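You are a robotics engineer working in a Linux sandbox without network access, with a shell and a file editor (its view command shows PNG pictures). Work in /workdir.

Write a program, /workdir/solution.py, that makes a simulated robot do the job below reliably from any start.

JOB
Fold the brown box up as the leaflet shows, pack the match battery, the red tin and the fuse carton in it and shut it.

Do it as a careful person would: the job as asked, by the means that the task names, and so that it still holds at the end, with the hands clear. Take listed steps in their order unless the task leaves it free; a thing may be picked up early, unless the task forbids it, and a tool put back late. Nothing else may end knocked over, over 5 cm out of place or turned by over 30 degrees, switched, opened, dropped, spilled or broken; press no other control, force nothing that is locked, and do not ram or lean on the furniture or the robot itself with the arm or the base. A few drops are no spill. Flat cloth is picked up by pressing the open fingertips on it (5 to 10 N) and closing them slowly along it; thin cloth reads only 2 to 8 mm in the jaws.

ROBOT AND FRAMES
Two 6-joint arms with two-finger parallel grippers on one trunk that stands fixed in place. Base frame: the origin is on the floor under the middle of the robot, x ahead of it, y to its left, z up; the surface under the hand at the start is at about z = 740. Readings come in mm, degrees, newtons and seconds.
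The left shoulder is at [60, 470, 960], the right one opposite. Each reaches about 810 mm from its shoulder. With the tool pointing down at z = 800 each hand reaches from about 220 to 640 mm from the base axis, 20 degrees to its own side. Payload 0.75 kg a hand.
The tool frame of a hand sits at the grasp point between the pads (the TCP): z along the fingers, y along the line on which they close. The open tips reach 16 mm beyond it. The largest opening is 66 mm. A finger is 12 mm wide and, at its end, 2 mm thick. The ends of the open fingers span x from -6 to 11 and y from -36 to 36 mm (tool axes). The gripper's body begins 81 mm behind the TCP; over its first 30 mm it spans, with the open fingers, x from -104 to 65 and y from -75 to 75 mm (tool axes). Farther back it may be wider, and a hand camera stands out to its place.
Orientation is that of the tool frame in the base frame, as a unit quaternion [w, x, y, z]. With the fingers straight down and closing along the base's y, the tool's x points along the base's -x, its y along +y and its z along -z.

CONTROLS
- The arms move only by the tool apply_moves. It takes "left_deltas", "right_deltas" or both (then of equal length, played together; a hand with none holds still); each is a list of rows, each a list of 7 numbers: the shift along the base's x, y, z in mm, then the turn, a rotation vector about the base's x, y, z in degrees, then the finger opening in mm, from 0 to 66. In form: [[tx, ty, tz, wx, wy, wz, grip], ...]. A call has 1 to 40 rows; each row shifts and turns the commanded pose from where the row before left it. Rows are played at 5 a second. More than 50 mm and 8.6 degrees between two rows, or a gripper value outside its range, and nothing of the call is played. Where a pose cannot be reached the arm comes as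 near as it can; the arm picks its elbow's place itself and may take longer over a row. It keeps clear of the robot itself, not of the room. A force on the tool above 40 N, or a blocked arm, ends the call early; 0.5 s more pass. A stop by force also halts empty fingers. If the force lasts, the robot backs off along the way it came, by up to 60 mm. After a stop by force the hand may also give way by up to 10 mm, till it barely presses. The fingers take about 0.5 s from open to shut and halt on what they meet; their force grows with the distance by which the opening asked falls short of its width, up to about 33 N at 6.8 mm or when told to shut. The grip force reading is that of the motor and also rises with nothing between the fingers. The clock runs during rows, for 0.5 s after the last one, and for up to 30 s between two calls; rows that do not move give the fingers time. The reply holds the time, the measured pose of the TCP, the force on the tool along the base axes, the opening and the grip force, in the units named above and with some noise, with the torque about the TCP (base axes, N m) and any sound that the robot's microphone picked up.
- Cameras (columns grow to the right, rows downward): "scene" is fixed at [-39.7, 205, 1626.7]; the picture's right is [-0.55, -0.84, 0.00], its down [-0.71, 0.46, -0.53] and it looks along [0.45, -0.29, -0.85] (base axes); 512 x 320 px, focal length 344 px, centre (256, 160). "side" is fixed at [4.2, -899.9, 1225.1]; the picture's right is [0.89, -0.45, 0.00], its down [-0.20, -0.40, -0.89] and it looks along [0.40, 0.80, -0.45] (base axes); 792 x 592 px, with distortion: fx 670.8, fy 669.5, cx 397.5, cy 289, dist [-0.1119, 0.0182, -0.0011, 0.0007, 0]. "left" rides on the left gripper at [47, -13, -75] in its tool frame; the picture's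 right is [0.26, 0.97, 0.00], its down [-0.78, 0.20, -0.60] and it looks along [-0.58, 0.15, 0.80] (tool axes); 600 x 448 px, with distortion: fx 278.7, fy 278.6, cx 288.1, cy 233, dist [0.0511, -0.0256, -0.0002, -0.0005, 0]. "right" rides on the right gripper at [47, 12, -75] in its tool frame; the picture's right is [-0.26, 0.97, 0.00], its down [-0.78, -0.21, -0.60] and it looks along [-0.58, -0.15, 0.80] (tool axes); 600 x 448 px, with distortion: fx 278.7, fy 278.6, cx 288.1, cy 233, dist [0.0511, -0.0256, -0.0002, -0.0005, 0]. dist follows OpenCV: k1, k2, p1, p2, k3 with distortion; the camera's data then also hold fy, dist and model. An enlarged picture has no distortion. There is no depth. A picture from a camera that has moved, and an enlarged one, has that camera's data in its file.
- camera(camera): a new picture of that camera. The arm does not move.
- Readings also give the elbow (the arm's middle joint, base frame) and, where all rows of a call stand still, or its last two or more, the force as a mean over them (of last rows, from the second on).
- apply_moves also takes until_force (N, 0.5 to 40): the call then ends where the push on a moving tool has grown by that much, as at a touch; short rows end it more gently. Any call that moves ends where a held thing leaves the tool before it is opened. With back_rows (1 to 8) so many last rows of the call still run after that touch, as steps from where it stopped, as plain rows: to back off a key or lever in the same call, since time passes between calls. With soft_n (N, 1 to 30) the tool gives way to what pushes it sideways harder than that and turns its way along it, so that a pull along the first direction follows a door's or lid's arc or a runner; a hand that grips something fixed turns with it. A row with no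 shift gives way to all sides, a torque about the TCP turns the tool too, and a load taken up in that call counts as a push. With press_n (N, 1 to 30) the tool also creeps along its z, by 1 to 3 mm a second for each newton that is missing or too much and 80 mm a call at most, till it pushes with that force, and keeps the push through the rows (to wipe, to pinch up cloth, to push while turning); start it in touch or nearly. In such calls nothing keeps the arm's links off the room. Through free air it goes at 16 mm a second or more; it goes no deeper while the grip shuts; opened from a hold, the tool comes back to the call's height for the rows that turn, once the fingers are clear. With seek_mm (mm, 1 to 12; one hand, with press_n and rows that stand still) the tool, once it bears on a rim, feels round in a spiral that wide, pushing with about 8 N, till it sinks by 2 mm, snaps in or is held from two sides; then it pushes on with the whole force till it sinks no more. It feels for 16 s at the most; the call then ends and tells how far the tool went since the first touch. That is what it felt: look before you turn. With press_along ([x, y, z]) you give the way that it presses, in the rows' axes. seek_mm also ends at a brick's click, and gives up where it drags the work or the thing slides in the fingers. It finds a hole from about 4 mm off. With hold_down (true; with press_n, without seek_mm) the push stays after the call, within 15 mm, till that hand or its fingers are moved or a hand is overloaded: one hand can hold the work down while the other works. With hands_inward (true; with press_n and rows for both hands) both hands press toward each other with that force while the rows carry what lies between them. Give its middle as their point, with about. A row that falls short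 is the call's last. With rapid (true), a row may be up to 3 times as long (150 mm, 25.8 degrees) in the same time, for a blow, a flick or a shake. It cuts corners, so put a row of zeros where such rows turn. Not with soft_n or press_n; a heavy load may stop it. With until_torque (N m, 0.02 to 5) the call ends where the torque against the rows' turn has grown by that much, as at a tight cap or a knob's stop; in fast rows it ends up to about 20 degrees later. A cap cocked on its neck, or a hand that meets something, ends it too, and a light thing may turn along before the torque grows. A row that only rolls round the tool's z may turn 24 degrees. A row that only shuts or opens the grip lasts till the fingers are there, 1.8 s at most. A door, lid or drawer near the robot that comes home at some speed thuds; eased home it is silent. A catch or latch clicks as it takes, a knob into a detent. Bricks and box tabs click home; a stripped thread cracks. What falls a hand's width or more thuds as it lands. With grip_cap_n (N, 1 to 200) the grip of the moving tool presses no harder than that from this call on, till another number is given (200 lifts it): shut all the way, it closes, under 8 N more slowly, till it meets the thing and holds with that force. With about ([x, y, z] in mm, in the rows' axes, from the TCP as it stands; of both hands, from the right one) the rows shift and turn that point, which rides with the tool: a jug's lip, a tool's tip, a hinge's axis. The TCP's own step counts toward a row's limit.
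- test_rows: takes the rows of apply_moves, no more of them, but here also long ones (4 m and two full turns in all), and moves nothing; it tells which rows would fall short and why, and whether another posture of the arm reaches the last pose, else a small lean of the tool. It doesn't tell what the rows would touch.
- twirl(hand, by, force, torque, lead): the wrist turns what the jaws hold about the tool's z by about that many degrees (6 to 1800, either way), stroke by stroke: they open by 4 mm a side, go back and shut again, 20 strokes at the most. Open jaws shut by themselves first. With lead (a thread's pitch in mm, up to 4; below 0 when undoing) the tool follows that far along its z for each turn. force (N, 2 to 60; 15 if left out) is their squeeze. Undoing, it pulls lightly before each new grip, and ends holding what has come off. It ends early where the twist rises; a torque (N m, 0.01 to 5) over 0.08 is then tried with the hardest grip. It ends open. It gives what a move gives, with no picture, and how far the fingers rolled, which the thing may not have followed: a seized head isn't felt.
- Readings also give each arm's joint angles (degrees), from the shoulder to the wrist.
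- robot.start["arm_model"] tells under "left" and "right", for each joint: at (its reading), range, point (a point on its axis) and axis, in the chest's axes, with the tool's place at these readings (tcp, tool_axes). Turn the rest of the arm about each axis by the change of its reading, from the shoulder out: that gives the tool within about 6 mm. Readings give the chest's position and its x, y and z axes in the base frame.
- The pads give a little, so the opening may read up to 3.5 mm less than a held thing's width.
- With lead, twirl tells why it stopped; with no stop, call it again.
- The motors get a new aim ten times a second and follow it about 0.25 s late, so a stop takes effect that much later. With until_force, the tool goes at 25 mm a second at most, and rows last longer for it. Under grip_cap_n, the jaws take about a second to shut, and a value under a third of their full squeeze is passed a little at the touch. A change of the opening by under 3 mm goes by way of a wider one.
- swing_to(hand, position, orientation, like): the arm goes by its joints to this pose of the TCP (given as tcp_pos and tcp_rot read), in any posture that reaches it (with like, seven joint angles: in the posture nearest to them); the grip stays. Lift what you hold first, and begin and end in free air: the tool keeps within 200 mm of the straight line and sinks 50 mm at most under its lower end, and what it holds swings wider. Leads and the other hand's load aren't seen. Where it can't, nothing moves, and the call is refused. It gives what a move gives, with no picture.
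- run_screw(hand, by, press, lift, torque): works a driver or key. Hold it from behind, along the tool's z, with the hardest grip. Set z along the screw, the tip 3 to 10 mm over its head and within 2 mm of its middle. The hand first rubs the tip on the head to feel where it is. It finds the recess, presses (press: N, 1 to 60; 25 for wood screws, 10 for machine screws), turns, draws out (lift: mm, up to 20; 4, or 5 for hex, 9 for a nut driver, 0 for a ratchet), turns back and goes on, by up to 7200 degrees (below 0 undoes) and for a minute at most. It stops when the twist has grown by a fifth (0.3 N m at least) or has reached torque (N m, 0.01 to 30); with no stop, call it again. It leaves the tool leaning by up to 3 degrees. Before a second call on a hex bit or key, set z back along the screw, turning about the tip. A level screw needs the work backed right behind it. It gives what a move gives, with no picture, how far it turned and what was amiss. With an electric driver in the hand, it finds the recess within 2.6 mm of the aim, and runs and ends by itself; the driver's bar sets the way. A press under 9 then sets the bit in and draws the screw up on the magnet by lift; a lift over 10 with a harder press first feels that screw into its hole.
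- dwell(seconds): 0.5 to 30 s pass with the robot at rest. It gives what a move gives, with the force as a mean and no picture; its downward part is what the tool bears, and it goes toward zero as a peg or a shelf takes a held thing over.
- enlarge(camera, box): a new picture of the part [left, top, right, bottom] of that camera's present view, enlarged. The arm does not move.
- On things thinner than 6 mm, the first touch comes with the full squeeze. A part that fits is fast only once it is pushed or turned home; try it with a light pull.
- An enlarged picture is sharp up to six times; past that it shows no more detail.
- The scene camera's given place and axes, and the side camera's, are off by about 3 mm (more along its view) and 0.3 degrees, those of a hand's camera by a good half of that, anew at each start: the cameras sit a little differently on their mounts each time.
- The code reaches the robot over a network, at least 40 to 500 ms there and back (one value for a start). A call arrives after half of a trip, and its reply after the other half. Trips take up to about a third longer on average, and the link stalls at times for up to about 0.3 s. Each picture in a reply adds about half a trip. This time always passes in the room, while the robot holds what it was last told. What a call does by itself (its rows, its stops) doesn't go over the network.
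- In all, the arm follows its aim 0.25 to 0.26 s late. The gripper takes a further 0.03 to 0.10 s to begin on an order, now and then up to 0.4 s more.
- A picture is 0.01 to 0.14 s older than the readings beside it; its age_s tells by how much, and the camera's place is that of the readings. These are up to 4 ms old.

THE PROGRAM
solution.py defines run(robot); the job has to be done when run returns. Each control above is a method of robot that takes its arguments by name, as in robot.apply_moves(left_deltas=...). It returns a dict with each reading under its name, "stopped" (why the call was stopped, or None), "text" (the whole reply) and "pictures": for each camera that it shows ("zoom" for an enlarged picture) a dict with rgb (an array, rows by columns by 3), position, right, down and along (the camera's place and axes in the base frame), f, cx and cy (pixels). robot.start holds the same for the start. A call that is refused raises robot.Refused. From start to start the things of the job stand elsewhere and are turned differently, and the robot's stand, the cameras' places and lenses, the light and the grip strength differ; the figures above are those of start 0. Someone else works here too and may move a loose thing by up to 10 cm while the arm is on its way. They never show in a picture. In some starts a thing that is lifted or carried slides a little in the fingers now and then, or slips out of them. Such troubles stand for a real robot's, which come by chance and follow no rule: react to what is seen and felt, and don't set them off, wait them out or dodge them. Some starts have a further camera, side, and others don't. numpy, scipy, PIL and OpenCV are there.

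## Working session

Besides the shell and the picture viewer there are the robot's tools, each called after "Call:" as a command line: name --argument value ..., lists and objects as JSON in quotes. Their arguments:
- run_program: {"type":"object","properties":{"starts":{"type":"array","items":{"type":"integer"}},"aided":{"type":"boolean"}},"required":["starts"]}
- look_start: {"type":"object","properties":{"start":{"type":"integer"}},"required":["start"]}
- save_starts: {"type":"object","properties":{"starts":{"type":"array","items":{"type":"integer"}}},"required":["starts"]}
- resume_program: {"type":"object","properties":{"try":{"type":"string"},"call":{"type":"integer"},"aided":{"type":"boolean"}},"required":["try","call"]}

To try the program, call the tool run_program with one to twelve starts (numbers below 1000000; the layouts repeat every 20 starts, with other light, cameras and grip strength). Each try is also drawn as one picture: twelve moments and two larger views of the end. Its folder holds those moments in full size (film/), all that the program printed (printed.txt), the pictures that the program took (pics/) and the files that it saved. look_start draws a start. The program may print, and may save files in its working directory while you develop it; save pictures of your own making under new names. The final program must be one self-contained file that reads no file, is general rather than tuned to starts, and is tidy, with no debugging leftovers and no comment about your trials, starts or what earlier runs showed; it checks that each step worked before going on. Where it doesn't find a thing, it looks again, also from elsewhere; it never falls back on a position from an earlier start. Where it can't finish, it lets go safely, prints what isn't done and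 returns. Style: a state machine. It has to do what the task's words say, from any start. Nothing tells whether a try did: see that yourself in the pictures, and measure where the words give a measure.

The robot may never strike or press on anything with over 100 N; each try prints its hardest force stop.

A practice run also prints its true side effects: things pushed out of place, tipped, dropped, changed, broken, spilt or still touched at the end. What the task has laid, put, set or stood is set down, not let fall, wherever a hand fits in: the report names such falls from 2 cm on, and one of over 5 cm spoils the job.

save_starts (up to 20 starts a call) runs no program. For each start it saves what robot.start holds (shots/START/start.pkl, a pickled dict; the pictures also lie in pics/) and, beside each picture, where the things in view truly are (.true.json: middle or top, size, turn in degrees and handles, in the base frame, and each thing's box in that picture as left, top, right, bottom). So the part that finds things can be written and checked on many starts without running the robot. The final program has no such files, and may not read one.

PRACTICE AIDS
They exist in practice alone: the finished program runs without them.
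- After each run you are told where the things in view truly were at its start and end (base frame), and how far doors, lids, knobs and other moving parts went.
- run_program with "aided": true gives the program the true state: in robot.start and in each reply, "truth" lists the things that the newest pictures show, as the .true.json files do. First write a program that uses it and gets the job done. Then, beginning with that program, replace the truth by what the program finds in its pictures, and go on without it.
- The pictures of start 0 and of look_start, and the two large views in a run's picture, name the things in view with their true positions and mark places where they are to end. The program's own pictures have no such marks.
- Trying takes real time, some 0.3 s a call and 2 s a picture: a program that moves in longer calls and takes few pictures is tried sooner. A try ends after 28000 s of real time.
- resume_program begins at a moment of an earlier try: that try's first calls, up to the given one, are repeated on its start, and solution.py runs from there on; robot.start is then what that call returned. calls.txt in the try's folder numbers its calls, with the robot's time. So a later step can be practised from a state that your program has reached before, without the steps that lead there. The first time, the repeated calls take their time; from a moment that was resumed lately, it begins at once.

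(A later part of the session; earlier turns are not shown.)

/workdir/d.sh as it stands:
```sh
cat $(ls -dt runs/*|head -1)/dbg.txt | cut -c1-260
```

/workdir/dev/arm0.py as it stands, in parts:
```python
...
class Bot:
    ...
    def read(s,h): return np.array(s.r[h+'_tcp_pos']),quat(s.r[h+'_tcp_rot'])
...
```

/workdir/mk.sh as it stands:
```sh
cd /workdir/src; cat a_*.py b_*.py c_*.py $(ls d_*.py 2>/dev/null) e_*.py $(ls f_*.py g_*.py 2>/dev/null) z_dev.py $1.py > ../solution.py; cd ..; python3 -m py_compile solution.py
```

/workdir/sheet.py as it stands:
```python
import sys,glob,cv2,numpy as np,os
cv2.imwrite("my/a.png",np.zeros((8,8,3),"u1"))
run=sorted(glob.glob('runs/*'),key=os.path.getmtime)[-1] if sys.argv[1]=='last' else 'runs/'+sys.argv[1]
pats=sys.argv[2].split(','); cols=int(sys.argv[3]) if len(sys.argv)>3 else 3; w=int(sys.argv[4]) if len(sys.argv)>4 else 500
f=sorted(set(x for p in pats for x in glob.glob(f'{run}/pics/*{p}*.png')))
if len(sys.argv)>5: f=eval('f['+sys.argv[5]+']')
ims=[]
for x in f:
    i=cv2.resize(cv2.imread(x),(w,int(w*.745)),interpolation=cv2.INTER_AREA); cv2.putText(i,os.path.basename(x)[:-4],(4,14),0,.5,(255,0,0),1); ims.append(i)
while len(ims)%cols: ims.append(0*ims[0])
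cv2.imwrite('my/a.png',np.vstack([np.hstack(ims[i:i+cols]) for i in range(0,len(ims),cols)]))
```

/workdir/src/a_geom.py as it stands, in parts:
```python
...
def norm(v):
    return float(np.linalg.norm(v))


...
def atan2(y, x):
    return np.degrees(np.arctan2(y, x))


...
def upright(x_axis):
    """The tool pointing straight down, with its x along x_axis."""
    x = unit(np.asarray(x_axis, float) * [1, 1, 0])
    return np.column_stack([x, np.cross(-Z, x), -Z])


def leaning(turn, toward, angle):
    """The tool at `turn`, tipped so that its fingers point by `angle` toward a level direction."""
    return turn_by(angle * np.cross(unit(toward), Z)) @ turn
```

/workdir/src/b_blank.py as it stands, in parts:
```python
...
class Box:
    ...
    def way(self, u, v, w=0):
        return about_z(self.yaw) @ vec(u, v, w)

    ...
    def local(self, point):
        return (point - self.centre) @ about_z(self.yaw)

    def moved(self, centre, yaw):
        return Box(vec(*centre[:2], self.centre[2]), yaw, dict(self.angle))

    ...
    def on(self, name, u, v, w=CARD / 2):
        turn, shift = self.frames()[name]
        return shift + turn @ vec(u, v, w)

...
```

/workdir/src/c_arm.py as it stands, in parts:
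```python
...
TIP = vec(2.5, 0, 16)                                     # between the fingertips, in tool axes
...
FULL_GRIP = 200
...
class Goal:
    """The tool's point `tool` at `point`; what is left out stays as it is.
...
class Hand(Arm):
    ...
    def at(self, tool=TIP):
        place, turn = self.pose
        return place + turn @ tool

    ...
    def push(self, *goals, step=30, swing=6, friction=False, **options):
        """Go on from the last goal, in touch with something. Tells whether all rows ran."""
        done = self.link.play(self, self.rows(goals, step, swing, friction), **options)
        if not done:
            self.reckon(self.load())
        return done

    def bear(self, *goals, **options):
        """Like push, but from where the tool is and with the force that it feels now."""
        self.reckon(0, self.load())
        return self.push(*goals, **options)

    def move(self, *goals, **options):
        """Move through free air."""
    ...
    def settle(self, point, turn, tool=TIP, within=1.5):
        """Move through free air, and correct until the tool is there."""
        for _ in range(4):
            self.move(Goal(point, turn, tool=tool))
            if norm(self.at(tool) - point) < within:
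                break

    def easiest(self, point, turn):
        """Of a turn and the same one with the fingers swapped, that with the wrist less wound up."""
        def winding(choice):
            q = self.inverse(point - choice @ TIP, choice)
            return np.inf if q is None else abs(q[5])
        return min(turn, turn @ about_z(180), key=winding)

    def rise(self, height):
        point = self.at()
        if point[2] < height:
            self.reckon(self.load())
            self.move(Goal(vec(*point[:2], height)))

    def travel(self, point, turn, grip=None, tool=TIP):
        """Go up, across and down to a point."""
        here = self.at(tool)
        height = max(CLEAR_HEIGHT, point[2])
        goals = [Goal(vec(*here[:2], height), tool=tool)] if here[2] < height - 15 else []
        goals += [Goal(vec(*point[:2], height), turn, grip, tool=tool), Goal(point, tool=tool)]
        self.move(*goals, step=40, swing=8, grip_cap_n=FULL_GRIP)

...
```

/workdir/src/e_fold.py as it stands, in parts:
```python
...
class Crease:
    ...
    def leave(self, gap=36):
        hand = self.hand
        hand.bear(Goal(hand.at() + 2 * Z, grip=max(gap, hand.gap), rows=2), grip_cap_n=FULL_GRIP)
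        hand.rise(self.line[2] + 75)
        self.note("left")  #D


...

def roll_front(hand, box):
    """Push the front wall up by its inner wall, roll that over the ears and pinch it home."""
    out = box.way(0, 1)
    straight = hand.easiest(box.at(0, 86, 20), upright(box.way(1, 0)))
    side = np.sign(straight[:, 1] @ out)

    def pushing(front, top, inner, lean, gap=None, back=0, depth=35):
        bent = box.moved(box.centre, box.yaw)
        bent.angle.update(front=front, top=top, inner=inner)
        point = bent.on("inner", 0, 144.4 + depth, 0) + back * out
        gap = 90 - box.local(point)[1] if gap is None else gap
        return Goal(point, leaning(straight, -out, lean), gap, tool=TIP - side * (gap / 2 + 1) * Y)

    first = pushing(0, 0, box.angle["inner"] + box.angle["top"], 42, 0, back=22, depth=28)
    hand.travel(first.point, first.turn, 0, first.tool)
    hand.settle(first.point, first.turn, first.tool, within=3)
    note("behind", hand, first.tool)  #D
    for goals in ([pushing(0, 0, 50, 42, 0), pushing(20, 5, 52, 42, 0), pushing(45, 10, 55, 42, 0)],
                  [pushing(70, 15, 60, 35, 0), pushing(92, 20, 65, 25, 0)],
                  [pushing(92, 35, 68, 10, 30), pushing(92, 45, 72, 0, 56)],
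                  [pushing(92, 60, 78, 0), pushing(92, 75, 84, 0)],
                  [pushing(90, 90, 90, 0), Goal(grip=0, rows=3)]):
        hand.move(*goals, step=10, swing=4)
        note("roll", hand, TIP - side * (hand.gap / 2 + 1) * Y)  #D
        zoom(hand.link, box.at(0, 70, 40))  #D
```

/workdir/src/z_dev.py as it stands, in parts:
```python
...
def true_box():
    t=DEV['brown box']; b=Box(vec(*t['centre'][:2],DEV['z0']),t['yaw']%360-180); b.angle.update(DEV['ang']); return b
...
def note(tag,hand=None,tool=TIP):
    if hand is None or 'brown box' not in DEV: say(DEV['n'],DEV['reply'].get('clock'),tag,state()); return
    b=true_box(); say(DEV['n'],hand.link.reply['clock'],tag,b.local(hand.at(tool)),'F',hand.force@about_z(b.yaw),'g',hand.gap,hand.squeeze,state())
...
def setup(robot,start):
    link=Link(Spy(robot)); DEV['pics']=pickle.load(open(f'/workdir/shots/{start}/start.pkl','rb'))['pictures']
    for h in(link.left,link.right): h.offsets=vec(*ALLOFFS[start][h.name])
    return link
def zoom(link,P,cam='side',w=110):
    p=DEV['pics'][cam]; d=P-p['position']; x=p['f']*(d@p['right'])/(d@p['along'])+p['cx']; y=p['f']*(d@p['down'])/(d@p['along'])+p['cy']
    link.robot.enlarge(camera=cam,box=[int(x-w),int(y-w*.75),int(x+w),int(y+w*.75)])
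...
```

Call:
resume_program --try "037_start15" --call 125 --aided true

```text
start 15: the program ran to its end; ended at 319 s after 59 calls; force stops 1, the hardest at 40 N; side effects: none; picture: runs/038_start15/film.png
truly, at the start (base frame, mm): brown box middle [316.0, -6.0, 741.0], turned 174.0 degrees; match battery middle [346.0, 224.0, 749.0], turned -81.0 degrees; brown box inside top [316.0, -8.0, 743.0], turned 174.0 degrees; red tin middle [516.0, 372.0, 751.0], turned 127.0 degrees; fuse carton middle [517.0, 255.0, 750.0], turned 170.0 degrees; brown box right side middle [189.0, 7.0, 741.0], turned to 0.0 degrees (shut 90.0, open 0.0); brown box front wall middle [327.0, 106.0, 741.0], turned to -0.0 degrees (shut 90.0, open 0.0); brown box back wall middle [304.0, -118.0, 741.0], turned to -0.0 degrees (shut 90.0, open 0.0); brown box wall top middle [330.0, 134.0, 741.0], turned to -0.0 degrees (shut 90.0, open 0.0); brown box right front ear middle [201.0, 119.0, 741.0], turned to -0.0 degrees (shut 90.0, open 0.0); brown box right back ear middle [178.0, -104.0, 741.0], turned to 0.0 degrees (shut 90.0, open 0.0); brown box left side middle [442.0, -19.0, 741.0], turned to 0.0 degrees (shut 90.0, open 0.0); brown box inner wall middle [333.0, 163.0, 741.0], turned to -0.0 degrees (shut 90.0, open 0.0); brown box left front ear middle [453.0, 93.0, 741.0], turned to -0.0 degrees (shut 90.0, open 0.0); brown box left back ear middle [431.0, -130.0, 741.0], turned to 0.0 degrees (shut 90.0, open 0.0); brown box lid middle [294.0, -224.0, 741.0], turned to 0.0 degrees (shut 90.0, open 0.0)
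truly, at the end (base frame, mm): brown box middle [354.0, -43.0, 742.0], turned -173.0 degrees; match battery middle [346.0, 224.0, 749.0], turned -81.0 degrees; brown box inside top [354.0, -45.0, 743.0], turned -173.0 degrees; red tin middle [516.0, 372.0, 751.0], turned 127.0 degrees; fuse carton middle [517.0, 255.0, 750.0], turned 170.0 degrees; brown box inner wall middle [339.0, 75.0, 807.0], turned to 61.7 degrees (shut 90.0, open 0.0); brown box wall top middle [338.0, 81.0, 780.0], turned to 1.3 degrees (shut 90.0, open 0.0); brown box front wall middle [341.0, 61.0, 760.0], turned to 45.3 degrees (shut 90.0, open 0.0); brown box left front ear middle [422.0, 55.0, 773.0], turned to 79.0 degrees (shut 90.0, open 0.0); brown box right back ear middle [284.0, -142.0, 773.0], turned to 76.7 degrees (shut 90.0, open 0.0); brown box left back ear middle [445.0, -122.0, 773.0], turned to 77.6 degrees (shut 90.0, open 0.0); brown box right front ear middle [262.0, 38.0, 773.0], turned to 72.5 degrees (shut 90.0, open 0.0); brown box back wall middle [368.0, -155.0, 742.0], turned to -0.0 degrees (shut 90.0, open 0.0); brown box left side middle [461.0, -30.0, 766.0], turned to 76.4 degrees (shut 90.0, open 0.0); brown box right side middle [246.0, -57.0, 766.0], turned to 74.8 degrees (shut 90.0, open 0.0); brown box lid middle [381.0, -261.0, 741.0], turned to 0.0 degrees (shut 90.0, open 0.0)
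truly, parts that move: brown box right side turns from 90 (shut) to 0 (open) degrees: 0 at the start, 0 to 89.5 on the way, 74.8 at the end; brown box front wall turns from 90 (shut) to 0 (open) degrees: -0 at the start, -0.5 to 94.7 on the way, 45.3 at the end; brown box back wall turns from 90 (shut) to 0 (open) degrees: -0 at the start, -0 to 0.1 on the way, -0 at the end; brown box wall top turns from 90 (shut) to 0 (open) degrees: -0 at the start, -0.9 to 11.3 on the way, 1.3 at the end; brown box right front ear turns from 90 (shut) to 0 (open) degrees: -0 at the start, -0 to 117.7 on the way, 72.5 at the end; brown box right back ear turns from 90 (shut) to 0 (open) degrees: 0 at the start, 0 to 77.1 on the way, 76.7 at the end; brown box left side turns from 90 (shut) to 0 (open) degrees: 0 at the start, 0 to 92 on the way, 76.4 at the end; brown box inner wall turns from 90 (shut) to 0 (open) degrees: -0 at the start, -0.1 to 111.9 on the way, 61.7 at the end
```

```bash
cd /workdir; sh d.sh; python3 sheet.py last zoom 4 400
```

```text
4 232.4 left in [-14.    1.1  71.6] out [21.2 72.2] phi 0 F [-0. -0. -4.] g 35.6 0.0 near side 74.9  348 -42 7
13 250.2 table in [-11.3  -0.1   6.5] out [56.5 -0. ] phi -5 F [-3. -1. 15.] g 66.1 0.1 inner -0.1  348 -42 7
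15 252.7 landed in [-6.6  1.2  2.7] out [61.4  2.7] phi 0 F [ 2.  3. 14.] g 66.0 0.0 inner 0.0  348 -42 7
16 254.4 bite in [-2.5  1.2  2.3] out [49.9  0.2] phi -2 F [-3. -0. 18.] g 50.4 11.9 inner 0.2  348 -39 7
17 255.3 roll in [-2.7  1.2  2.3] out [49.6 -0.4] phi -3 F [ 0. -1. 24.] g 50.4 12.4 inner 0.2  348 -39 7
18 256.6 roll in [-2.   1.2  2.1] out [49.6  0.4] phi -2 F [ 8.  3. 22.] g 49.6 14.4 inner 1.3  348 -39 7
19 258.4 roll in [-2.7  1.3  2.2] out [48.7  8. ] phi 6 F [ 9.  1. 25.] g 49.7 14.0 inner 8.5  348 -39 7
20 261.6 roll in [-0.   1.9  2.4] out [44.9 20.7] phi 22 F [ 8. -1. 26.] g 46.5 18.6 inner 21.3  348 -39 7
21 263.8 roll in [0.4 2.1 2.4] out [34.4 36.3] phi 45 F [10.  3. 26.] g 46.0 19.0 inner 44.2  348 -39 7
22 265.3 spread in [0.8 2.5 2.1] out [40.2 42.9] phi 46 F [-11.  -5.  16.] g 54.8 0.2 inner 17.0  348 -38 7
23 268.0 roll in [0.3 1.6 2.5] out [58.4  2. ] phi -0 F [-2. -1. 13.] g 56.1 0.1 inner 17.0  348 -38 7
24 269.0 spread in [0.2 2.  2.4] out [46.9  2. ] phi -0 F [ 9.  5. 19.] g 44.7 19.7 inner 17.2  348 -34 7
25 272.6 roll in [0.8 2.8 2.5] out [31.5 36.4] phi 48 F [ 8.  2. 22.] g 43.8 16.8 inner 60.9  348 -35 7
26 274.2 spread in [0.5 2.8 2.2] out [39.2 45.5] phi 48 F [-14.  -4.  14.] g 56.1 0.2 inner 27.7  348 -35 7
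27 276.8 roll in [-0.1  1.9  2.5] out [58.6  1.7] phi -1 F [-0. -3. 12.] g 56.7 0.0 inner 27.1  348 -35 7
28 278.8 spread in [7.3 1.3 8. ] out [38.9  7.2] phi -1 F [10.  3. 19.] g 29.6 24.9 inner 35.3  354 -52 5
29 279.9 pinch in [7.2 1.2 8.1] out [38.8  7.3] phi -1 F [ 9.  2. 18.] g 29.6 24.7 inner 35.4  354 -52 5
   >> left hand out of reach, approached as far as the arm can: row 15 (row 15: joint 2 at its end (1 is at the shoulder); short by 3.0 mm and 3.0 degrees)
30 284.0 roll in [ 2.   2.7 10.7] out [25.1 31.5] phi 42 F [ 3.  1. 19.] g 29.1 16.6 inner 77.3  354 -53 5
31 285.4 spread in [-0.3  2.2  2.3] out [42.1 42.2] phi 43 F [-11.  -5.   9.] g 56.2 0.1 inner 37.9  352 -48 6
32 287.9 roll in [-0.6  1.3  2.4] out [57.8  1.8] phi -1 F [-3. -1.  9.] g 56.4 0.1 inner 37.0  351 -47 6
33 289.9 spread in [-2.1 -0.4  3.2] out [2.  3.2] phi -1 F [8. 3. 8.] g 2.1 30.6 inner 79.2  355 -43 7
34 290.9 pinch in [-2.4 -0.4  3.2] out [1.7 3.2] phi -1 F [5. 1. 8.] g 2.1 30.5 inner 79.2  355 -43 7
36 293.2 left in [-1.8  0.9 71.5] out [36.2 71.6] phi 0 F [-1. -1. -4.] g 36.0 0.1 inner 41.2  357 -58 7
42 298.7 pinned [ -1.8 -36.    5.4] F [ 4.6  4.3 15.2] g 23.8 0.0 ns:75 nbe:77 nfe:70 inner:41 fbe:78 ffe:78 fs:76 | 357 -58 7
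44 302.0 behind [ -1.9 187.1  20. ] F [-3.5  3.6  3.2] g 0.1 25.7 ns:75 nbe:77 nfe:70 inner:41 fbe:78 ffe:78 fs:76 | 357 -58 7
45 305.0 roll [  0.6 118.6  70.4] F [-0.   3.  -1.8] g 0.1 25.3 ns:75 nbe:77 nfe:70 front:33 top:10 inner:75 fbe:78 ffe:78 fs:76 | 357 -58 7
47 307.7 roll [ 0.5 44.4 67.2] F [-3.1  7.7  6.1] g 0.1 25.7 ns:73 nbe:77 nfe:118 front:95 top:9 inner:71 fbe:78 ffe:110 fs:76 | 357 -58 7
49 309.9 roll [-0.6 36.7 66.8] F [-3.8  8.  23.3] g 56.4 0.1 ns:77 nbe:77 nfe:75 front:46 top:11 inner:96 fbe:78 ffe:79 fs:75 | 357 -58 7
   >> stopped in row 5 (left hand): the force on the tool passed its limit at 40 N (the readings are from after the stop); the commanded pose is now the measured one
51 311.6 roll [-0.1 35.9 60.6] F [ 0.4 -3.   2.8] g 34.7 0.1 ns:87 nbe:77 nfe:109 front:67 top:11 inner:104 fbe:78 ffe:114 fs:87 | 357 -58 7
53 314.5 roll [ 0.3 62.2 49.9] F [  3.4 -11.7  20.8] g 0.0 25.6 ns:89 nbe:77 nfe:89 front:78 top:10 inner:112 fbe:78 ffe:98 fs:92 | 357 -58 7
58 None end ns:75 nbe:77 nfe:72 front:45 top:1 inner:62 fbe:78 ffe:79 fs:76 | 354 -43 7
```

View /workdir/my/a.png

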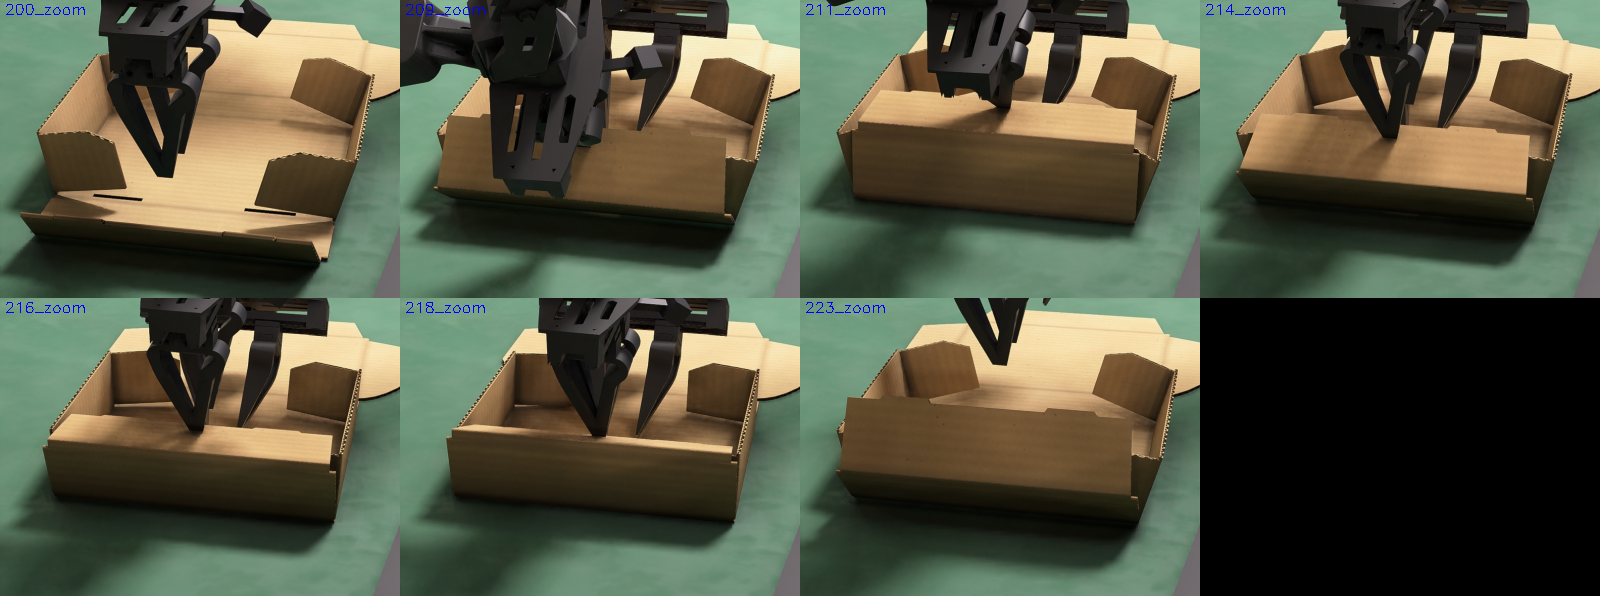

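```bash
cd /workdir; python3 - <<'E'
p='/workdir/src/e_fold.py'; s=open(p).read()
a=s.index('def roll_front')
s=s[:a]+'''def roll_front(hand, box):
    """Push the front wall up by its inner wall, roll that over the ears and pinch it home."""
    out = box.way(0, 1)
    straight = hand.easiest(box.at(0, 86, 20), upright(box.way(1, 0)))
    side = np.sign(straight[:, 1] @ out)

    def on_inner(front, top, inner):
        bent = box.moved(box.centre, box.yaw)
        bent.angle.update(front=front, top=top, inner=inner)
        return bent.on("inner", 0, 174, 0)

    def pushing(point, lean, gap, press=0):
        return Goal(point, leaning(straight, -out, lean), gap, -press * Z,
                    tool=TIP - side * gap / 2 * Y)

    def astride(point, height, press):
        span = box.at(0, 87, height) - point
        return pushing(point, atan2(-span[2], span @ out), norm(span), press)

    first = pushing(on_inner(0, 0, box.angle["inner"]) + 22 * out, 42, 0)
    hand.travel(first.point, first.turn, 0, first.tool)
    hand.settle(first.point, first.turn, first.tool, within=3)
    note("behind", hand, first.tool)  #D
    for goals in ([pushing(on_inner(0, 0, 52), 42, 0), pushing(on_inner(15, 5, 62), 42, 0)]
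                  + [pushing(on_inner(15 + 7 * k, 9, 70), 42 - 2 * k, 4.5 * k) for k in range(1, 11)],
                  [astride(on_inner(92, 10, 70), 48, 4), astride(on_inner(92, 15, 80), 45, 6)],
                  [astride(on_inner(92, 20, 87), 41, 8), astride(on_inner(92, 28, 92), 37, 8)],
                  [astride(on_inner(92, 36, 96), 33, 8), astride(on_inner(92, 45, 100), 29, 6)],
                  [astride(on_inner(92, 58, 100), 25, 4), astride(on_inner(91, 75, 95), 23, 2)],
                  [Goal(grip=0, rows=4)]):
        hand.move(*goals, step=5, swing=3)
        note("roll", hand, TIP - side * hand.gap / 2 * Y)  #D
        zoom(hand.link, box.at(0, 70, 40))  #D
'''
s=s.replace('''        hand.bear(Goal(hand.at() + 2 * Z, grip=max(gap, hand.gap), rows=2), grip_cap_n=FULL_GRIP)''','''        hand.bear(Goal(hand.at() + 2 * Z, rows=2), Goal(grip=max(gap, hand.gap), rows=2),
                  grip_cap_n=FULL_GRIP)''')
open(p,'w').write(s)
E
cat > src/t4.py <<'E'
def run(robot):
    link=setup(robot,15); L,R=link.left,link.right
    look=lambda: link.robot.camera(camera='scene')
    look(); link.robot.camera(camera='side')
    roll_front(L,true_box())
    L.bear(Goal(L.at()+2*Z,grip=36,rows=2)); L.rise(850); R.rise(850); look(); note('end')
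    zoom(link,true_box().at(0,70,40))
E
sh mk.sh t4; sed -n 166,169p runs/038_start15/calls.txt
```

```text
166 297.5 s apply_moves
167 298.7 s apply_moves
168 301.2 s apply_moves
169 302.0 s apply_moves
```

Call:
resume_program --try "038_start15" --call 167 --aided true

```text
start 15: the program ran to its end; ended at 324 s after 22 calls; force stops 2, the hardest at 43 N; side effects: none; picture: runs/039_start15/film.png
truly, at the start (base frame, mm): brown box middle [316.0, -6.0, 741.0], turned 174.0 degrees; match battery middle [346.0, 224.0, 749.0], turned -81.0 degrees; brown box inside top [316.0, -8.0, 743.0], turned 174.0 degrees; red tin middle [516.0, 372.0, 751.0], turned 127.0 degrees; fuse carton middle [517.0, 255.0, 750.0], turned 170.0 degrees; brown box right side middle [189.0, 7.0, 741.0], turned to 0.0 degrees (shut 90.0, open 0.0); brown box front wall middle [327.0, 106.0, 741.0], turned to -0.0 degrees (shut 90.0, open 0.0); brown box back wall middle [304.0, -118.0, 741.0], turned to -0.0 degrees (shut 90.0, open 0.0); brown box wall top middle [330.0, 134.0, 741.0], turned to -0.0 degrees (shut 90.0, open 0.0); brown box right front ear middle [201.0, 119.0, 741.0], turned to -0.0 degrees (shut 90.0, open 0.0); brown box right back ear middle [178.0, -104.0, 741.0], turned to 0.0 degrees (shut 90.0, open 0.0); brown box left side middle [442.0, -19.0, 741.0], turned to 0.0 degrees (shut 90.0, open 0.0); brown box inner wall middle [333.0, 163.0, 741.0], turned to -0.0 degrees (shut 90.0, open 0.0); brown box left front ear middle [453.0, 93.0, 741.0], turned to -0.0 degrees (shut 90.0, open 0.0); brown box left back ear middle [431.0, -130.0, 741.0], turned to 0.0 degrees (shut 90.0, open 0.0); brown box lid middle [294.0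, -224.0, 741.0], turned to 0.0 degrees (shut 90.0, open 0.0)
truly, at the end (base frame, mm): brown box middle [364.0, -75.0, 742.0], turned -175.0 degrees; match battery middle [346.0, 224.0, 749.0], turned -81.0 degrees; brown box inside top [364.0, -77.0, 743.0], turned -175.0 degrees; red tin middle [516.0, 372.0, 751.0], turned 127.0 degrees; fuse carton middle [517.0, 255.0, 750.0], turned 170.0 degrees; brown box inner wall middle [353.0, 40.0, 813.0], turned to 42.5 degrees (shut 90.0, open 0.0); brown box wall top middle [353.0, 43.0, 785.0], turned to 5.2 degrees (shut 90.0, open 0.0); brown box front wall middle [355.0, 26.0, 762.0], turned to 53.1 degrees (shut 90.0, open 0.0); brown box left front ear middle [435.0, 20.0, 773.0], turned to 79.0 degrees (shut 90.0, open 0.0); brown box right front ear middle [275.0, 7.0, 774.0], turned to 75.9 degrees (shut 90.0, open 0.0); brown box right back ear middle [291.0, -172.0, 774.0], turned to 76.6 degrees (shut 90.0, open 0.0); brown box left back ear middle [452.0, -157.0, 773.0], turned to 77.5 degrees (shut 90.0, open 0.0); brown box back wall middle [374.0, -187.0, 742.0], turned to -0.0 degrees (shut 90.0, open 0.0); brown box right side middle [256.0, -85.0, 766.0], turned to 73.9 degrees (shut 90.0, open 0.0); brown box left side middle [471.0, -65.0, 766.0], turned to 75.8 degrees (shut 90.0, open 0.0); brown box lid middle [384.0, -294.0, 741.0], turned to 0.0 degrees (shut 90.0, open 0.0)
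truly, parts that move: brown box right side turns from 90 (shut) to 0 (open) degrees: 0 at the start, 0 to 89.5 on the way, 73.9 at the end; brown box front wall turns from 90 (shut) to 0 (open) degrees: -0 at the start, -0.5 to 95.1 on the way, 53.1 at the end; brown box back wall turns from 90 (shut) to 0 (open) degrees: -0 at the start, -0 to 0.4 on the way, -0 at the end; brown box wall top turns from 90 (shut) to 0 (open) degrees: -0 at the start, -0.9 to 16.4 on the way, 5.2 at the end; brown box right front ear turns from 90 (shut) to 0 (open) degrees: -0 at the start, -0 to 117.4 on the way, 75.9 at the end; brown box right back ear turns from 90 (shut) to 0 (open) degrees: 0 at the start, 0 to 77 on the way, 76.6 at the end; brown box left side turns from 90 (shut) to 0 (open) degrees: 0 at the start, 0 to 76.7 on the way, 75.8 at the end; brown box inner wall turns from 90 (shut) to 0 (open) degrees: -0 at the start, -0.1 to 79.2 on the way, 42.5 at the end
```

```bash
cd /workdir; sh d.sh; python3 sheet.py last zoom 4 400 -7:
```

```text
5 303.0 behind [ -0.5 188.7  19.1] F [-3.2  2.6  2.3] g 0.0 25.5 inner:41 fbe:78 nbe:77 fs:76 ns:75 ffe:78 nfe:70 | 357 -58 7
6 310.3 roll [ 1.1 64.7 69.1] F [-3.3  8.1  4.8] g 45.4 0.2 inner:68 top:8 fbe:78 nbe:77 front:89 fs:74 ns:70 ffe:98 nfe:104 | 357 -58 7
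8 312.3 roll [ 1.  57.2 64.7] F [-9.  22.7 25.4] g 35.2 0.1 inner:62 top:16 fbe:78 nbe:77 front:95 fs:76 ns:73 ffe:110 nfe:117 | 358 -60 6
   >> stopped in row 3 (left hand): the force on the tool passed its limit at 40 N (the readings are from after the stop); the commanded pose is now the measured one
10 313.6 roll [ 1.1 56.  64.7] F [ 1.7 -1.8  6.5] g 37.4 0.0 inner:63 top:16 fbe:78 nbe:77 front:95 fs:76 ns:74 ffe:111 nfe:117 | 359 -62 6
12 316.1 roll [ 1.1 56.9 64.4] F [-8.7 16.1 27. ] g 27.4 9.3 inner:65 top:16 fbe:78 nbe:77 front:94 fs:77 ns:75 ffe:108 nfe:114 | 360 -63 6
   >> stopped in row 4 (left hand): the force on the tool passed its limit at 43 N (the readings are from after the stop); the commanded pose is now the measured one
14 317.5 roll [ 1.1 61.9 66. ] F [ 0.5 -0.6  3.3] g 26.4 2.9 inner:70 top:13 fbe:78 nbe:77 front:90 fs:76 ns:75 ffe:100 nfe:107 | 363 -68 6
16 319.3 roll [ 2.9 78.7 64.6] F [-1.3  4.9  5.3] g 0.0 26.0 inner:54 top:10 fbe:78 nbe:77 front:95 fs:76 ns:74 ffe:111 nfe:108 | 363 -71 6
21 None end inner:42 top:5 fbe:78 nbe:77 front:53 fs:76 ns:74 ffe:79 nfe:76 | 364 -75 5
```

View /workdir/my/a.png

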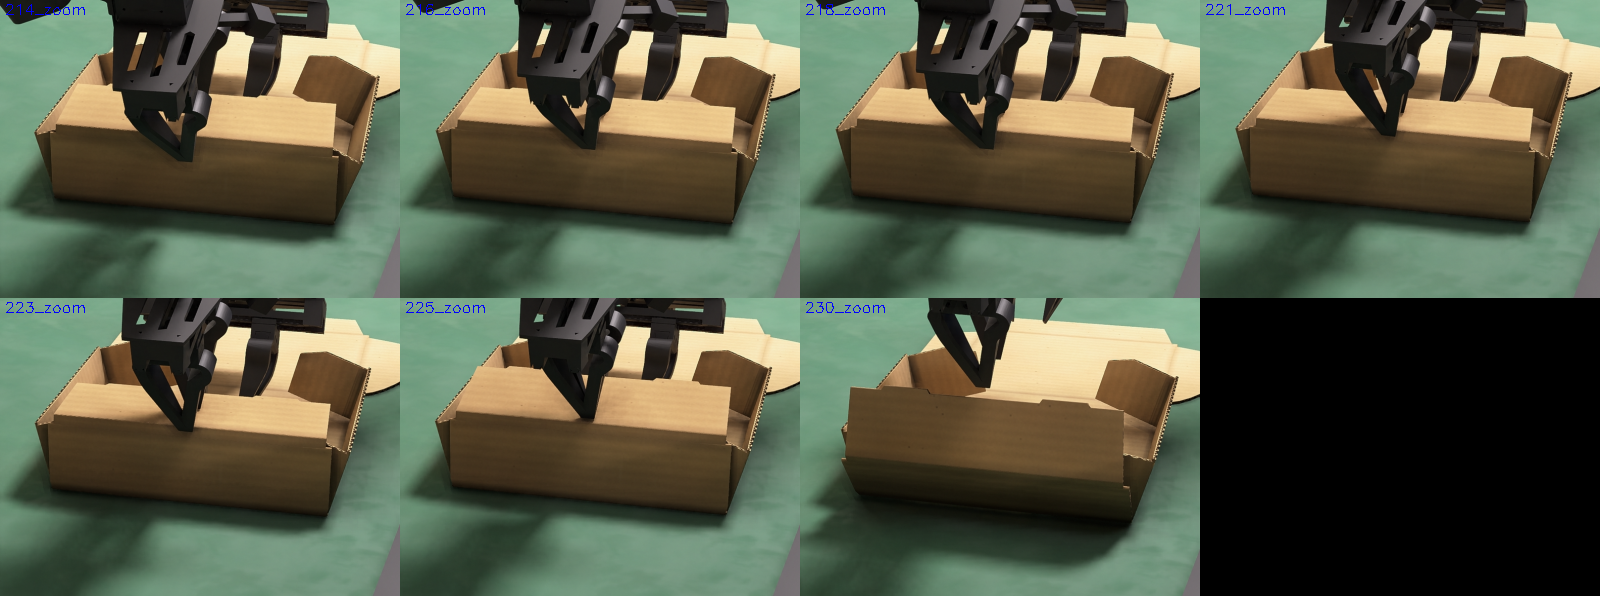

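```bash
cd /workdir; python3 - <<'E'
p='/workdir/src/e_fold.py'; s=open(p).read()
a=s.index('    def on_inner(front')
s=s[:a]+'''    def bent(front, top, inner):
        state = box.moved(box.centre, box.yaw)
        state.angle.update(front=front, top=top, inner=inner)
        return state

    def pushing(angles, lean, gap, press=0):
        return Goal(bent(*angles).on("inner", 0, 174, 0), leaning(straight, -out, lean), gap,
                    -press * Z, tool=TIP - side * gap / 2 * Y)

    def astride(angles, height, press):
        span = bent(*angles).on("front", 0, 86.5 + height, 0) - bent(*angles).on("inner", 0, 174, 0)
        return pushing(angles, atan2(-span[2], span @ out), norm(span), press)

    first = pushing((0, 0, box.angle["inner"]), 42, 0)
    first.point = first.point + 22 * out
    hand.travel(first.point, first.turn, 0, first.tool)
    hand.settle(first.point, first.turn, first.tool, within=3)
    note("behind", hand, first.tool)  #D
    for goals in ([pushing((0, 0, 52), 42, 0), pushing((15, 5, 62), 42, 0)]
                  + [pushing((15 + 6 * k, 9, 70 + k), 42 - 2 * k, 4.5 * k) for k in range(1, 11)],
                  [astride((75, 12, 88), 46, 4), astride((76, 15, 95), 44, 6)],
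                  [astride((78, 20, 100), 41, 8), astride((80, 28, 103), 37, 8)],
                  [astride((82, 36, 105), 33, 8), astride((84, 45, 106), 29, 6)],
                  [astride((86, 58, 104), 25, 4), astride((88, 75, 98), 23, 2)],
                  [Goal(grip=0, rows=4)]):
        hand.move(*goals, step=5, swing=3)
        note("roll", hand, TIP - side * hand.gap / 2 * Y)  #D
        zoom(hand.link, box.at(0, 70, 40))  #D
'''
open(p,'w').write(s)
E
sh mk.sh t4
```

```text
(no output)
```

Call:
resume_program --try "038_start15" --call 167 --aided true

```text
start 15: the program ran to its end; ended at 329 s after 22 calls; force stops 1, the hardest at 40 N; side effects: none; picture: runs/040_start15/film.png
truly, at the start (base frame, mm): brown box middle [316.0, -6.0, 741.0], turned 174.0 degrees; match battery middle [346.0, 224.0, 749.0], turned -81.0 degrees; brown box inside top [316.0, -8.0, 743.0], turned 174.0 degrees; red tin middle [516.0, 372.0, 751.0], turned 127.0 degrees; fuse carton middle [517.0, 255.0, 750.0], turned 170.0 degrees; brown box right side middle [189.0, 7.0, 741.0], turned to 0.0 degrees (shut 90.0, open 0.0); brown box front wall middle [327.0, 106.0, 741.0], turned to -0.0 degrees (shut 90.0, open 0.0); brown box back wall middle [304.0, -118.0, 741.0], turned to -0.0 degrees (shut 90.0, open 0.0); brown box wall top middle [330.0, 134.0, 741.0], turned to -0.0 degrees (shut 90.0, open 0.0); brown box right front ear middle [201.0, 119.0, 741.0], turned to -0.0 degrees (shut 90.0, open 0.0); brown box right back ear middle [178.0, -104.0, 741.0], turned to 0.0 degrees (shut 90.0, open 0.0); brown box left side middle [442.0, -19.0, 741.0], turned to 0.0 degrees (shut 90.0, open 0.0); brown box inner wall middle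 [333.0, 163.0, 741.0], turned to -0.0 degrees (shut 90.0, open 0.0); brown box left front ear middle [453.0, 93.0, 741.0], turned to -0.0 degrees (shut 90.0, open 0.0); brown box left back ear middle [431.0, -130.0, 741.0], turned to 0.0 degrees (shut 90.0, open 0.0); brown box lid middle [294.0, -224.0, 741.0], turned to 0.0 degrees (shut 90.0, open 0.0)
truly, at the end (base frame, mm): brown box middle [361.0, -69.0, 741.0], turned -175.0 degrees; match battery middle [346.0, 224.0, 749.0], turned -81.0 degrees; brown box inside top [362.0, -70.0, 743.0], turned -175.0 degrees; red tin middle [516.0, 372.0, 751.0], turned 127.0 degrees; fuse carton middle [517.0, 255.0, 750.0], turned 170.0 degrees; brown box inner wall middle [351.0, 46.0, 812.0], turned to 46.9 degrees (shut 90.0, open 0.0); brown box wall top middle [350.0, 50.0, 785.0], turned to 4.0 degrees (shut 90.0, open 0.0); brown box front wall middle [352.0, 33.0, 762.0], turned to 52.9 degrees (shut 90.0, open 0.0); brown box left front ear middle [432.0, 27.0, 773.0], turned to 79.0 degrees (shut 90.0, open 0.0); brown box right front ear middle [273.0, 14.0, 774.0], turned to 76.3 degrees (shut 90.0, open 0.0); brown box right back ear middle [289.0, -165.0, 773.0], turned to 76.7 degrees (shut 90.0, open 0.0); brown box left back ear middle [450.0, -150.0, 773.0], turned to 77.6 degrees (shut 90.0, open 0.0); brown box back wall middle [372.0, -180.0, 741.0], turned to 0.0 degrees (shut 90.0, open 0.0); brown box right side middle [254.0, -79.0, 766.0], turned to 74.7 degrees (shut 90.0, open 0.0); brown box left side middle [468.0, -59.0, 766.0], turned to 76.4 degrees (shut 90.0, open 0.0); brown box lid middle [382.0, -287.0, 741.0], turned to -0.0 degrees (shut 90.0, open 0.0)
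truly, parts that move: brown box right side turns from 90 (shut) to 0 (open) degrees: 0 at the start, 0 to 81.2 on the way, 74.7 at the end; brown box front wall turns from 90 (shut) to 0 (open) degrees: -0 at the start, -0 to 94.9 on the way, 52.9 at the end; brown box back wall turns from 90 (shut) to 0 (open) degrees: -0 at the start, -0 to 0.1 on the way, 0 at the end; brown box wall top turns from 90 (shut) to 0 (open) degrees: -0 at the start, -0 to 12.5 on the way, 4 at the end; brown box right front ear turns from 90 (shut) to 0 (open) degrees: -0 at the start, -0 to 123.5 on the way, 76.3 at the end; brown box right back ear turns from 90 (shut) to 0 (open) degrees: 0 at the start, 0 to 76.8 on the way, 76.7 at the end; brown box left side turns from 90 (shut) to 0 (open) degrees: 0 at the start, 0 to 81.1 on the way, 76.4 at the end; brown box inner wall turns from 90 (shut) to 0 (open) degrees: -0 at the start, -0 to 82.1 on the way, 46.9 at the end
```

```bash
cd /workdir; sh d.sh; python3 sheet.py last zoom 4 400 -7:
```

```text
5 303.0 behind [ -0.5 188.7  19.1] F [-3.2  2.6  2.3] g 0.0 25.5 inner:41 fbe:78 nbe:77 fs:76 ns:75 ffe:78 nfe:70 | 357 -58 7
6 310.3 roll [ 1.2 74.3 68.3] F [-3.5  8.3  5.2] g 45.1 0.0 inner:76 top:10 fbe:78 nbe:77 front:80 fs:73 ns:69 ffe:90 nfe:98 | 357 -58 7
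8 312.4 roll [ 1.2 61.5 63.5] F [-1.   2.4 14.6] g 32.6 3.2 inner:75 top:9 fbe:78 nbe:77 front:93 fs:76 ns:74 ffe:110 nfe:119 | 357 -59 7
10 314.3 roll [ 1.3 59.4 61.8] F [-4.1  5.6 31.1] g 29.8 4.6 inner:76 top:10 fbe:78 nbe:77 front:95 fs:78 ns:76 ffe:113 nfe:124 | 357 -59 7
   >> stopped in row 4 (left hand): the force on the tool passed its limit at 40 N (the readings are from after the stop); the commanded pose is now the measured one
12 315.8 roll [ 2.3 52.5 62.6] F [ 1.9 -3.3  2.8] g 42.1 0.1 inner:74 top:12 fbe:78 nbe:77 front:94 fs:78 ns:78 ffe:116 nfe:116 | 357 -59 6
14 318.4 roll [ 3.5 62.2 61.4] F [-7.3 16.1 29.3] g 22.4 30.0 inner:80 top:9 fbe:78 nbe:77 front:94 fs:79 ns:79 ffe:110 nfe:111 | 359 -62 6
16 324.9 roll [ 2.8 68.4 60.5] F [-2.7  7.8 33.6] g 16.6 33.3 inner:82 top:11 fbe:78 nbe:77 front:94 fs:81 ns:81 ffe:111 nfe:112 | 360 -65 5
21 None end inner:47 top:4 fbe:78 nbe:77 front:53 fs:76 ns:75 ffe:79 nfe:76 | 361 -69 5
```

View /workdir/my/a.png

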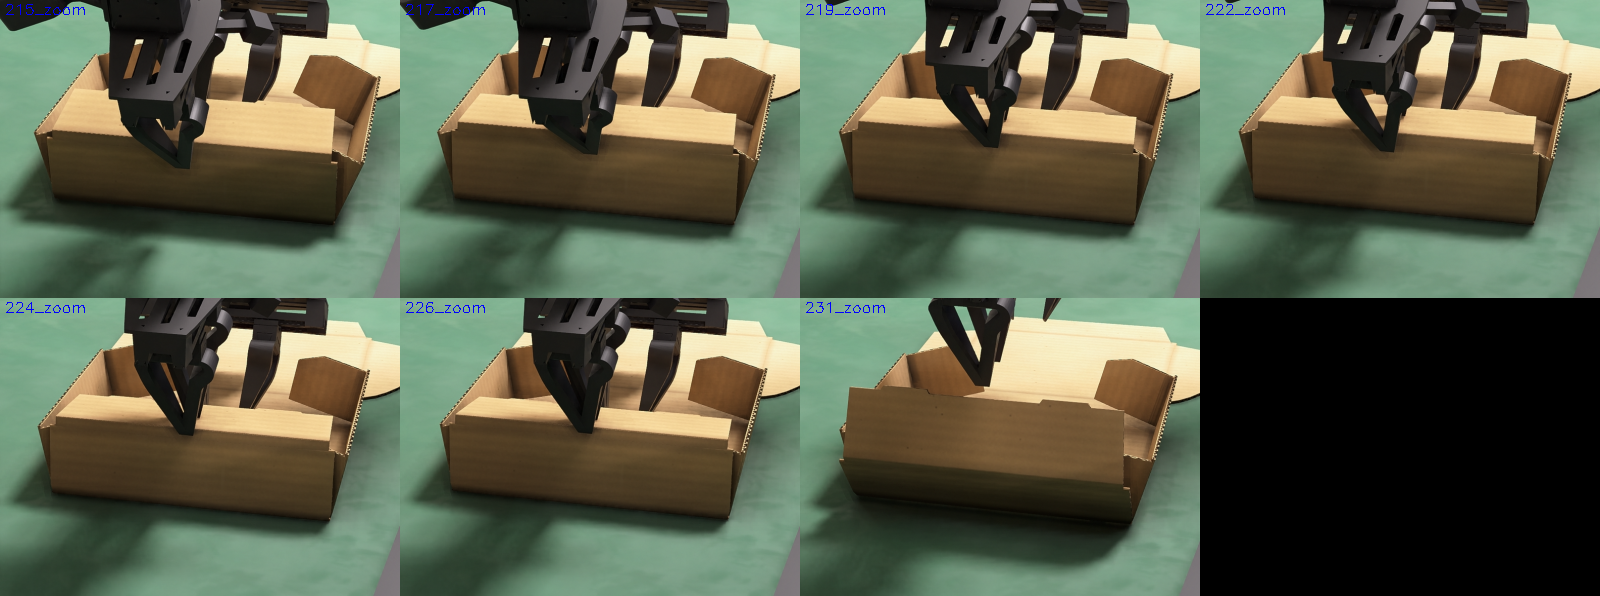

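```bash
cd /workdir; python3 - <<'E'
p='/workdir/src/e_fold.py'; s=open(p).read()
a=s.index('    for goals in ([pushing((0, 0, 52)')
s=s[:a]+'''    hand.move(pushing((0, 0, 52), 42, 0), pushing((15, 5, 62), 42, 0),
              *[pushing((15 + 5.3 * k, 9, 70 + k), 42 - 2.2 * k, 4.8 * k) for k in range(1, 11)],
              step=5, swing=3)
    def tip(): return box.local(hand.at(TIP - side * hand.gap / 2 * Y))
    def show(): note("roll", hand, TIP - side * hand.gap / 2 * Y)
    show()
    for k in range(9):
        w = tip()[2]
        hand.bear(Goal(box.at(0, 75, w - 3), leaning(straight, -out, 20), 48, -8 * Z, tool=TIP - side * 24 * Y, rows=3))
        show()
        if k % 3 == 2: zoom(hand.link, box.at(0, 70, 40))
        if tip()[2] < 44: break
    for v, gap, lean in ((74, 39, 17), (73, 30, 14), (73, 22, 10), (74, 16, 6), (76, 11, 3), (78, 5, 0)):
        w = max(22, tip()[2] - 4)
        hand.bear(Goal(box.at(0, v, w), leaning(straight, -out, lean), gap, -6 * Z, tool=TIP - side * gap / 2 * Y, rows=3))
        show(); zoom(hand.link, box.at(0, 70, 40))
    hand.push(Goal(grip=0, rows=3)); show()
'''
open(p,'w').write(s)
E
sh mk.sh t4
```

```text
(no output)
```

Call:
resume_program --try "038_start15" --call 167 --aided true

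```text
start 15: the program ran to its end; ended at 333 s after 35 calls; force stops 0; side effects: none; picture: runs/041_start15/film.png
truly, at the start (base frame, mm): brown box middle [316.0, -6.0, 741.0], turned 174.0 degrees; match battery middle [346.0, 224.0, 749.0], turned -81.0 degrees; brown box inside top [316.0, -8.0, 743.0], turned 174.0 degrees; red tin middle [516.0, 372.0, 751.0], turned 127.0 degrees; fuse carton middle [517.0, 255.0, 750.0], turned 170.0 degrees; brown box right side middle [189.0, 7.0, 741.0], turned to 0.0 degrees (shut 90.0, open 0.0); brown box front wall middle [327.0, 106.0, 741.0], turned to -0.0 degrees (shut 90.0, open 0.0); brown box back wall middle [304.0, -118.0, 741.0], turned to -0.0 degrees (shut 90.0, open 0.0); brown box wall top middle [330.0, 134.0, 741.0], turned to -0.0 degrees (shut 90.0, open 0.0); brown box right front ear middle [201.0, 119.0, 741.0], turned to -0.0 degrees (shut 90.0, open 0.0); brown box right back ear middle [178.0, -104.0, 741.0], turned to 0.0 degrees (shut 90.0, open 0.0); brown box left side middle [442.0, -19.0, 741.0], turned to 0.0 degrees (shut 90.0, open 0.0); brown box inner wall middle [333.0, 163.0, 741.0], turned to -0.0 degrees (shut 90.0, open 0.0); brown box left front ear middle [453.0, 93.0, 741.0], turned to -0.0 degrees (shut 90.0, open 0.0); brown box left back ear middle [431.0, -130.0, 741.0], turned to 0.0 degrees (shut 90.0, open 0.0); brown box lid middle [294.0, -224.0, 741.0], turned to 0.0 degrees (shut 90.0, open 0.0)
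truly, at the end (base frame, mm): brown box middle [355.0, -62.0, 741.0], turned -173.0 degrees; match battery middle [346.0, 224.0, 749.0], turned -81.0 degrees; brown box inside top [355.0, -63.0, 743.0], turned -173.0 degrees; red tin middle [516.0, 372.0, 751.0], turned 127.0 degrees; fuse carton middle [517.0, 255.0, 750.0], turned 170.0 degrees; brown box inner wall middle [341.0, 60.0, 810.0], turned to 47.0 degrees (shut 90.0, open 0.0); brown box wall top middle [341.0, 60.0, 782.0], turned to 1.3 degrees (shut 90.0, open 0.0); brown box front wall middle [343.0, 41.0, 761.0], turned to 48.4 degrees (shut 90.0, open 0.0); brown box left front ear middle [424.0, 36.0, 773.0], turned to 78.9 degrees (shut 90.0, open 0.0); brown box left back ear middle [445.0, -141.0, 773.0], turned to 77.7 degrees (shut 90.0, open 0.0); brown box right front ear middle [263.0, 20.0, 774.0], turned to 73.4 degrees (shut 90.0, open 0.0); brown box right back ear middle [284.0, -160.0, 774.0], turned to 76.7 degrees (shut 90.0, open 0.0); brown box back wall middle [368.0, -173.0, 742.0], turned to 0.0 degrees (shut 90.0, open 0.0); brown box left side middle [462.0, -49.0, 766.0], turned to 76.1 degrees (shut 90.0, open 0.0); brown box right side middle [247.0, -74.0, 766.0], turned to 73.8 degrees (shut 90.0, open 0.0); brown box lid middle [380.0, -279.0, 742.0], turned to -0.0 degrees (shut 90.0, open 0.0)
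truly, parts that move: brown box right side turns from 90 (shut) to 0 (open) degrees: 0 at the start, 0 to 74.6 on the way, 73.8 at the end; brown box front wall turns from 90 (shut) to 0 (open) degrees: -0 at the start, -0 to 93.6 on the way, 48.4 at the end; brown box back wall turns from 90 (shut) to 0 (open) degrees: -0 at the start, -0 to 0.1 on the way, 0 at the end; brown box wall top turns from 90 (shut) to 0 (open) degrees: -0 at the start, -0 to 10.2 on the way, 1.3 at the end; brown box right front ear turns from 90 (shut) to 0 (open) degrees: -0 at the start, -0 to 112.4 on the way, 73.4 at the end; brown box right back ear turns from 90 (shut) to 0 (open) degrees: 0 at the start, 0 to 76.8 on the way, 76.7 at the end; brown box left side turns from 90 (shut) to 0 (open) degrees: 0 at the start, 0 to 76.2 on the way, 76.1 at the end; brown box inner wall turns from 90 (shut) to 0 (open) degrees: -0 at the start, -0 to 82.9 on the way, 47 at the end
```

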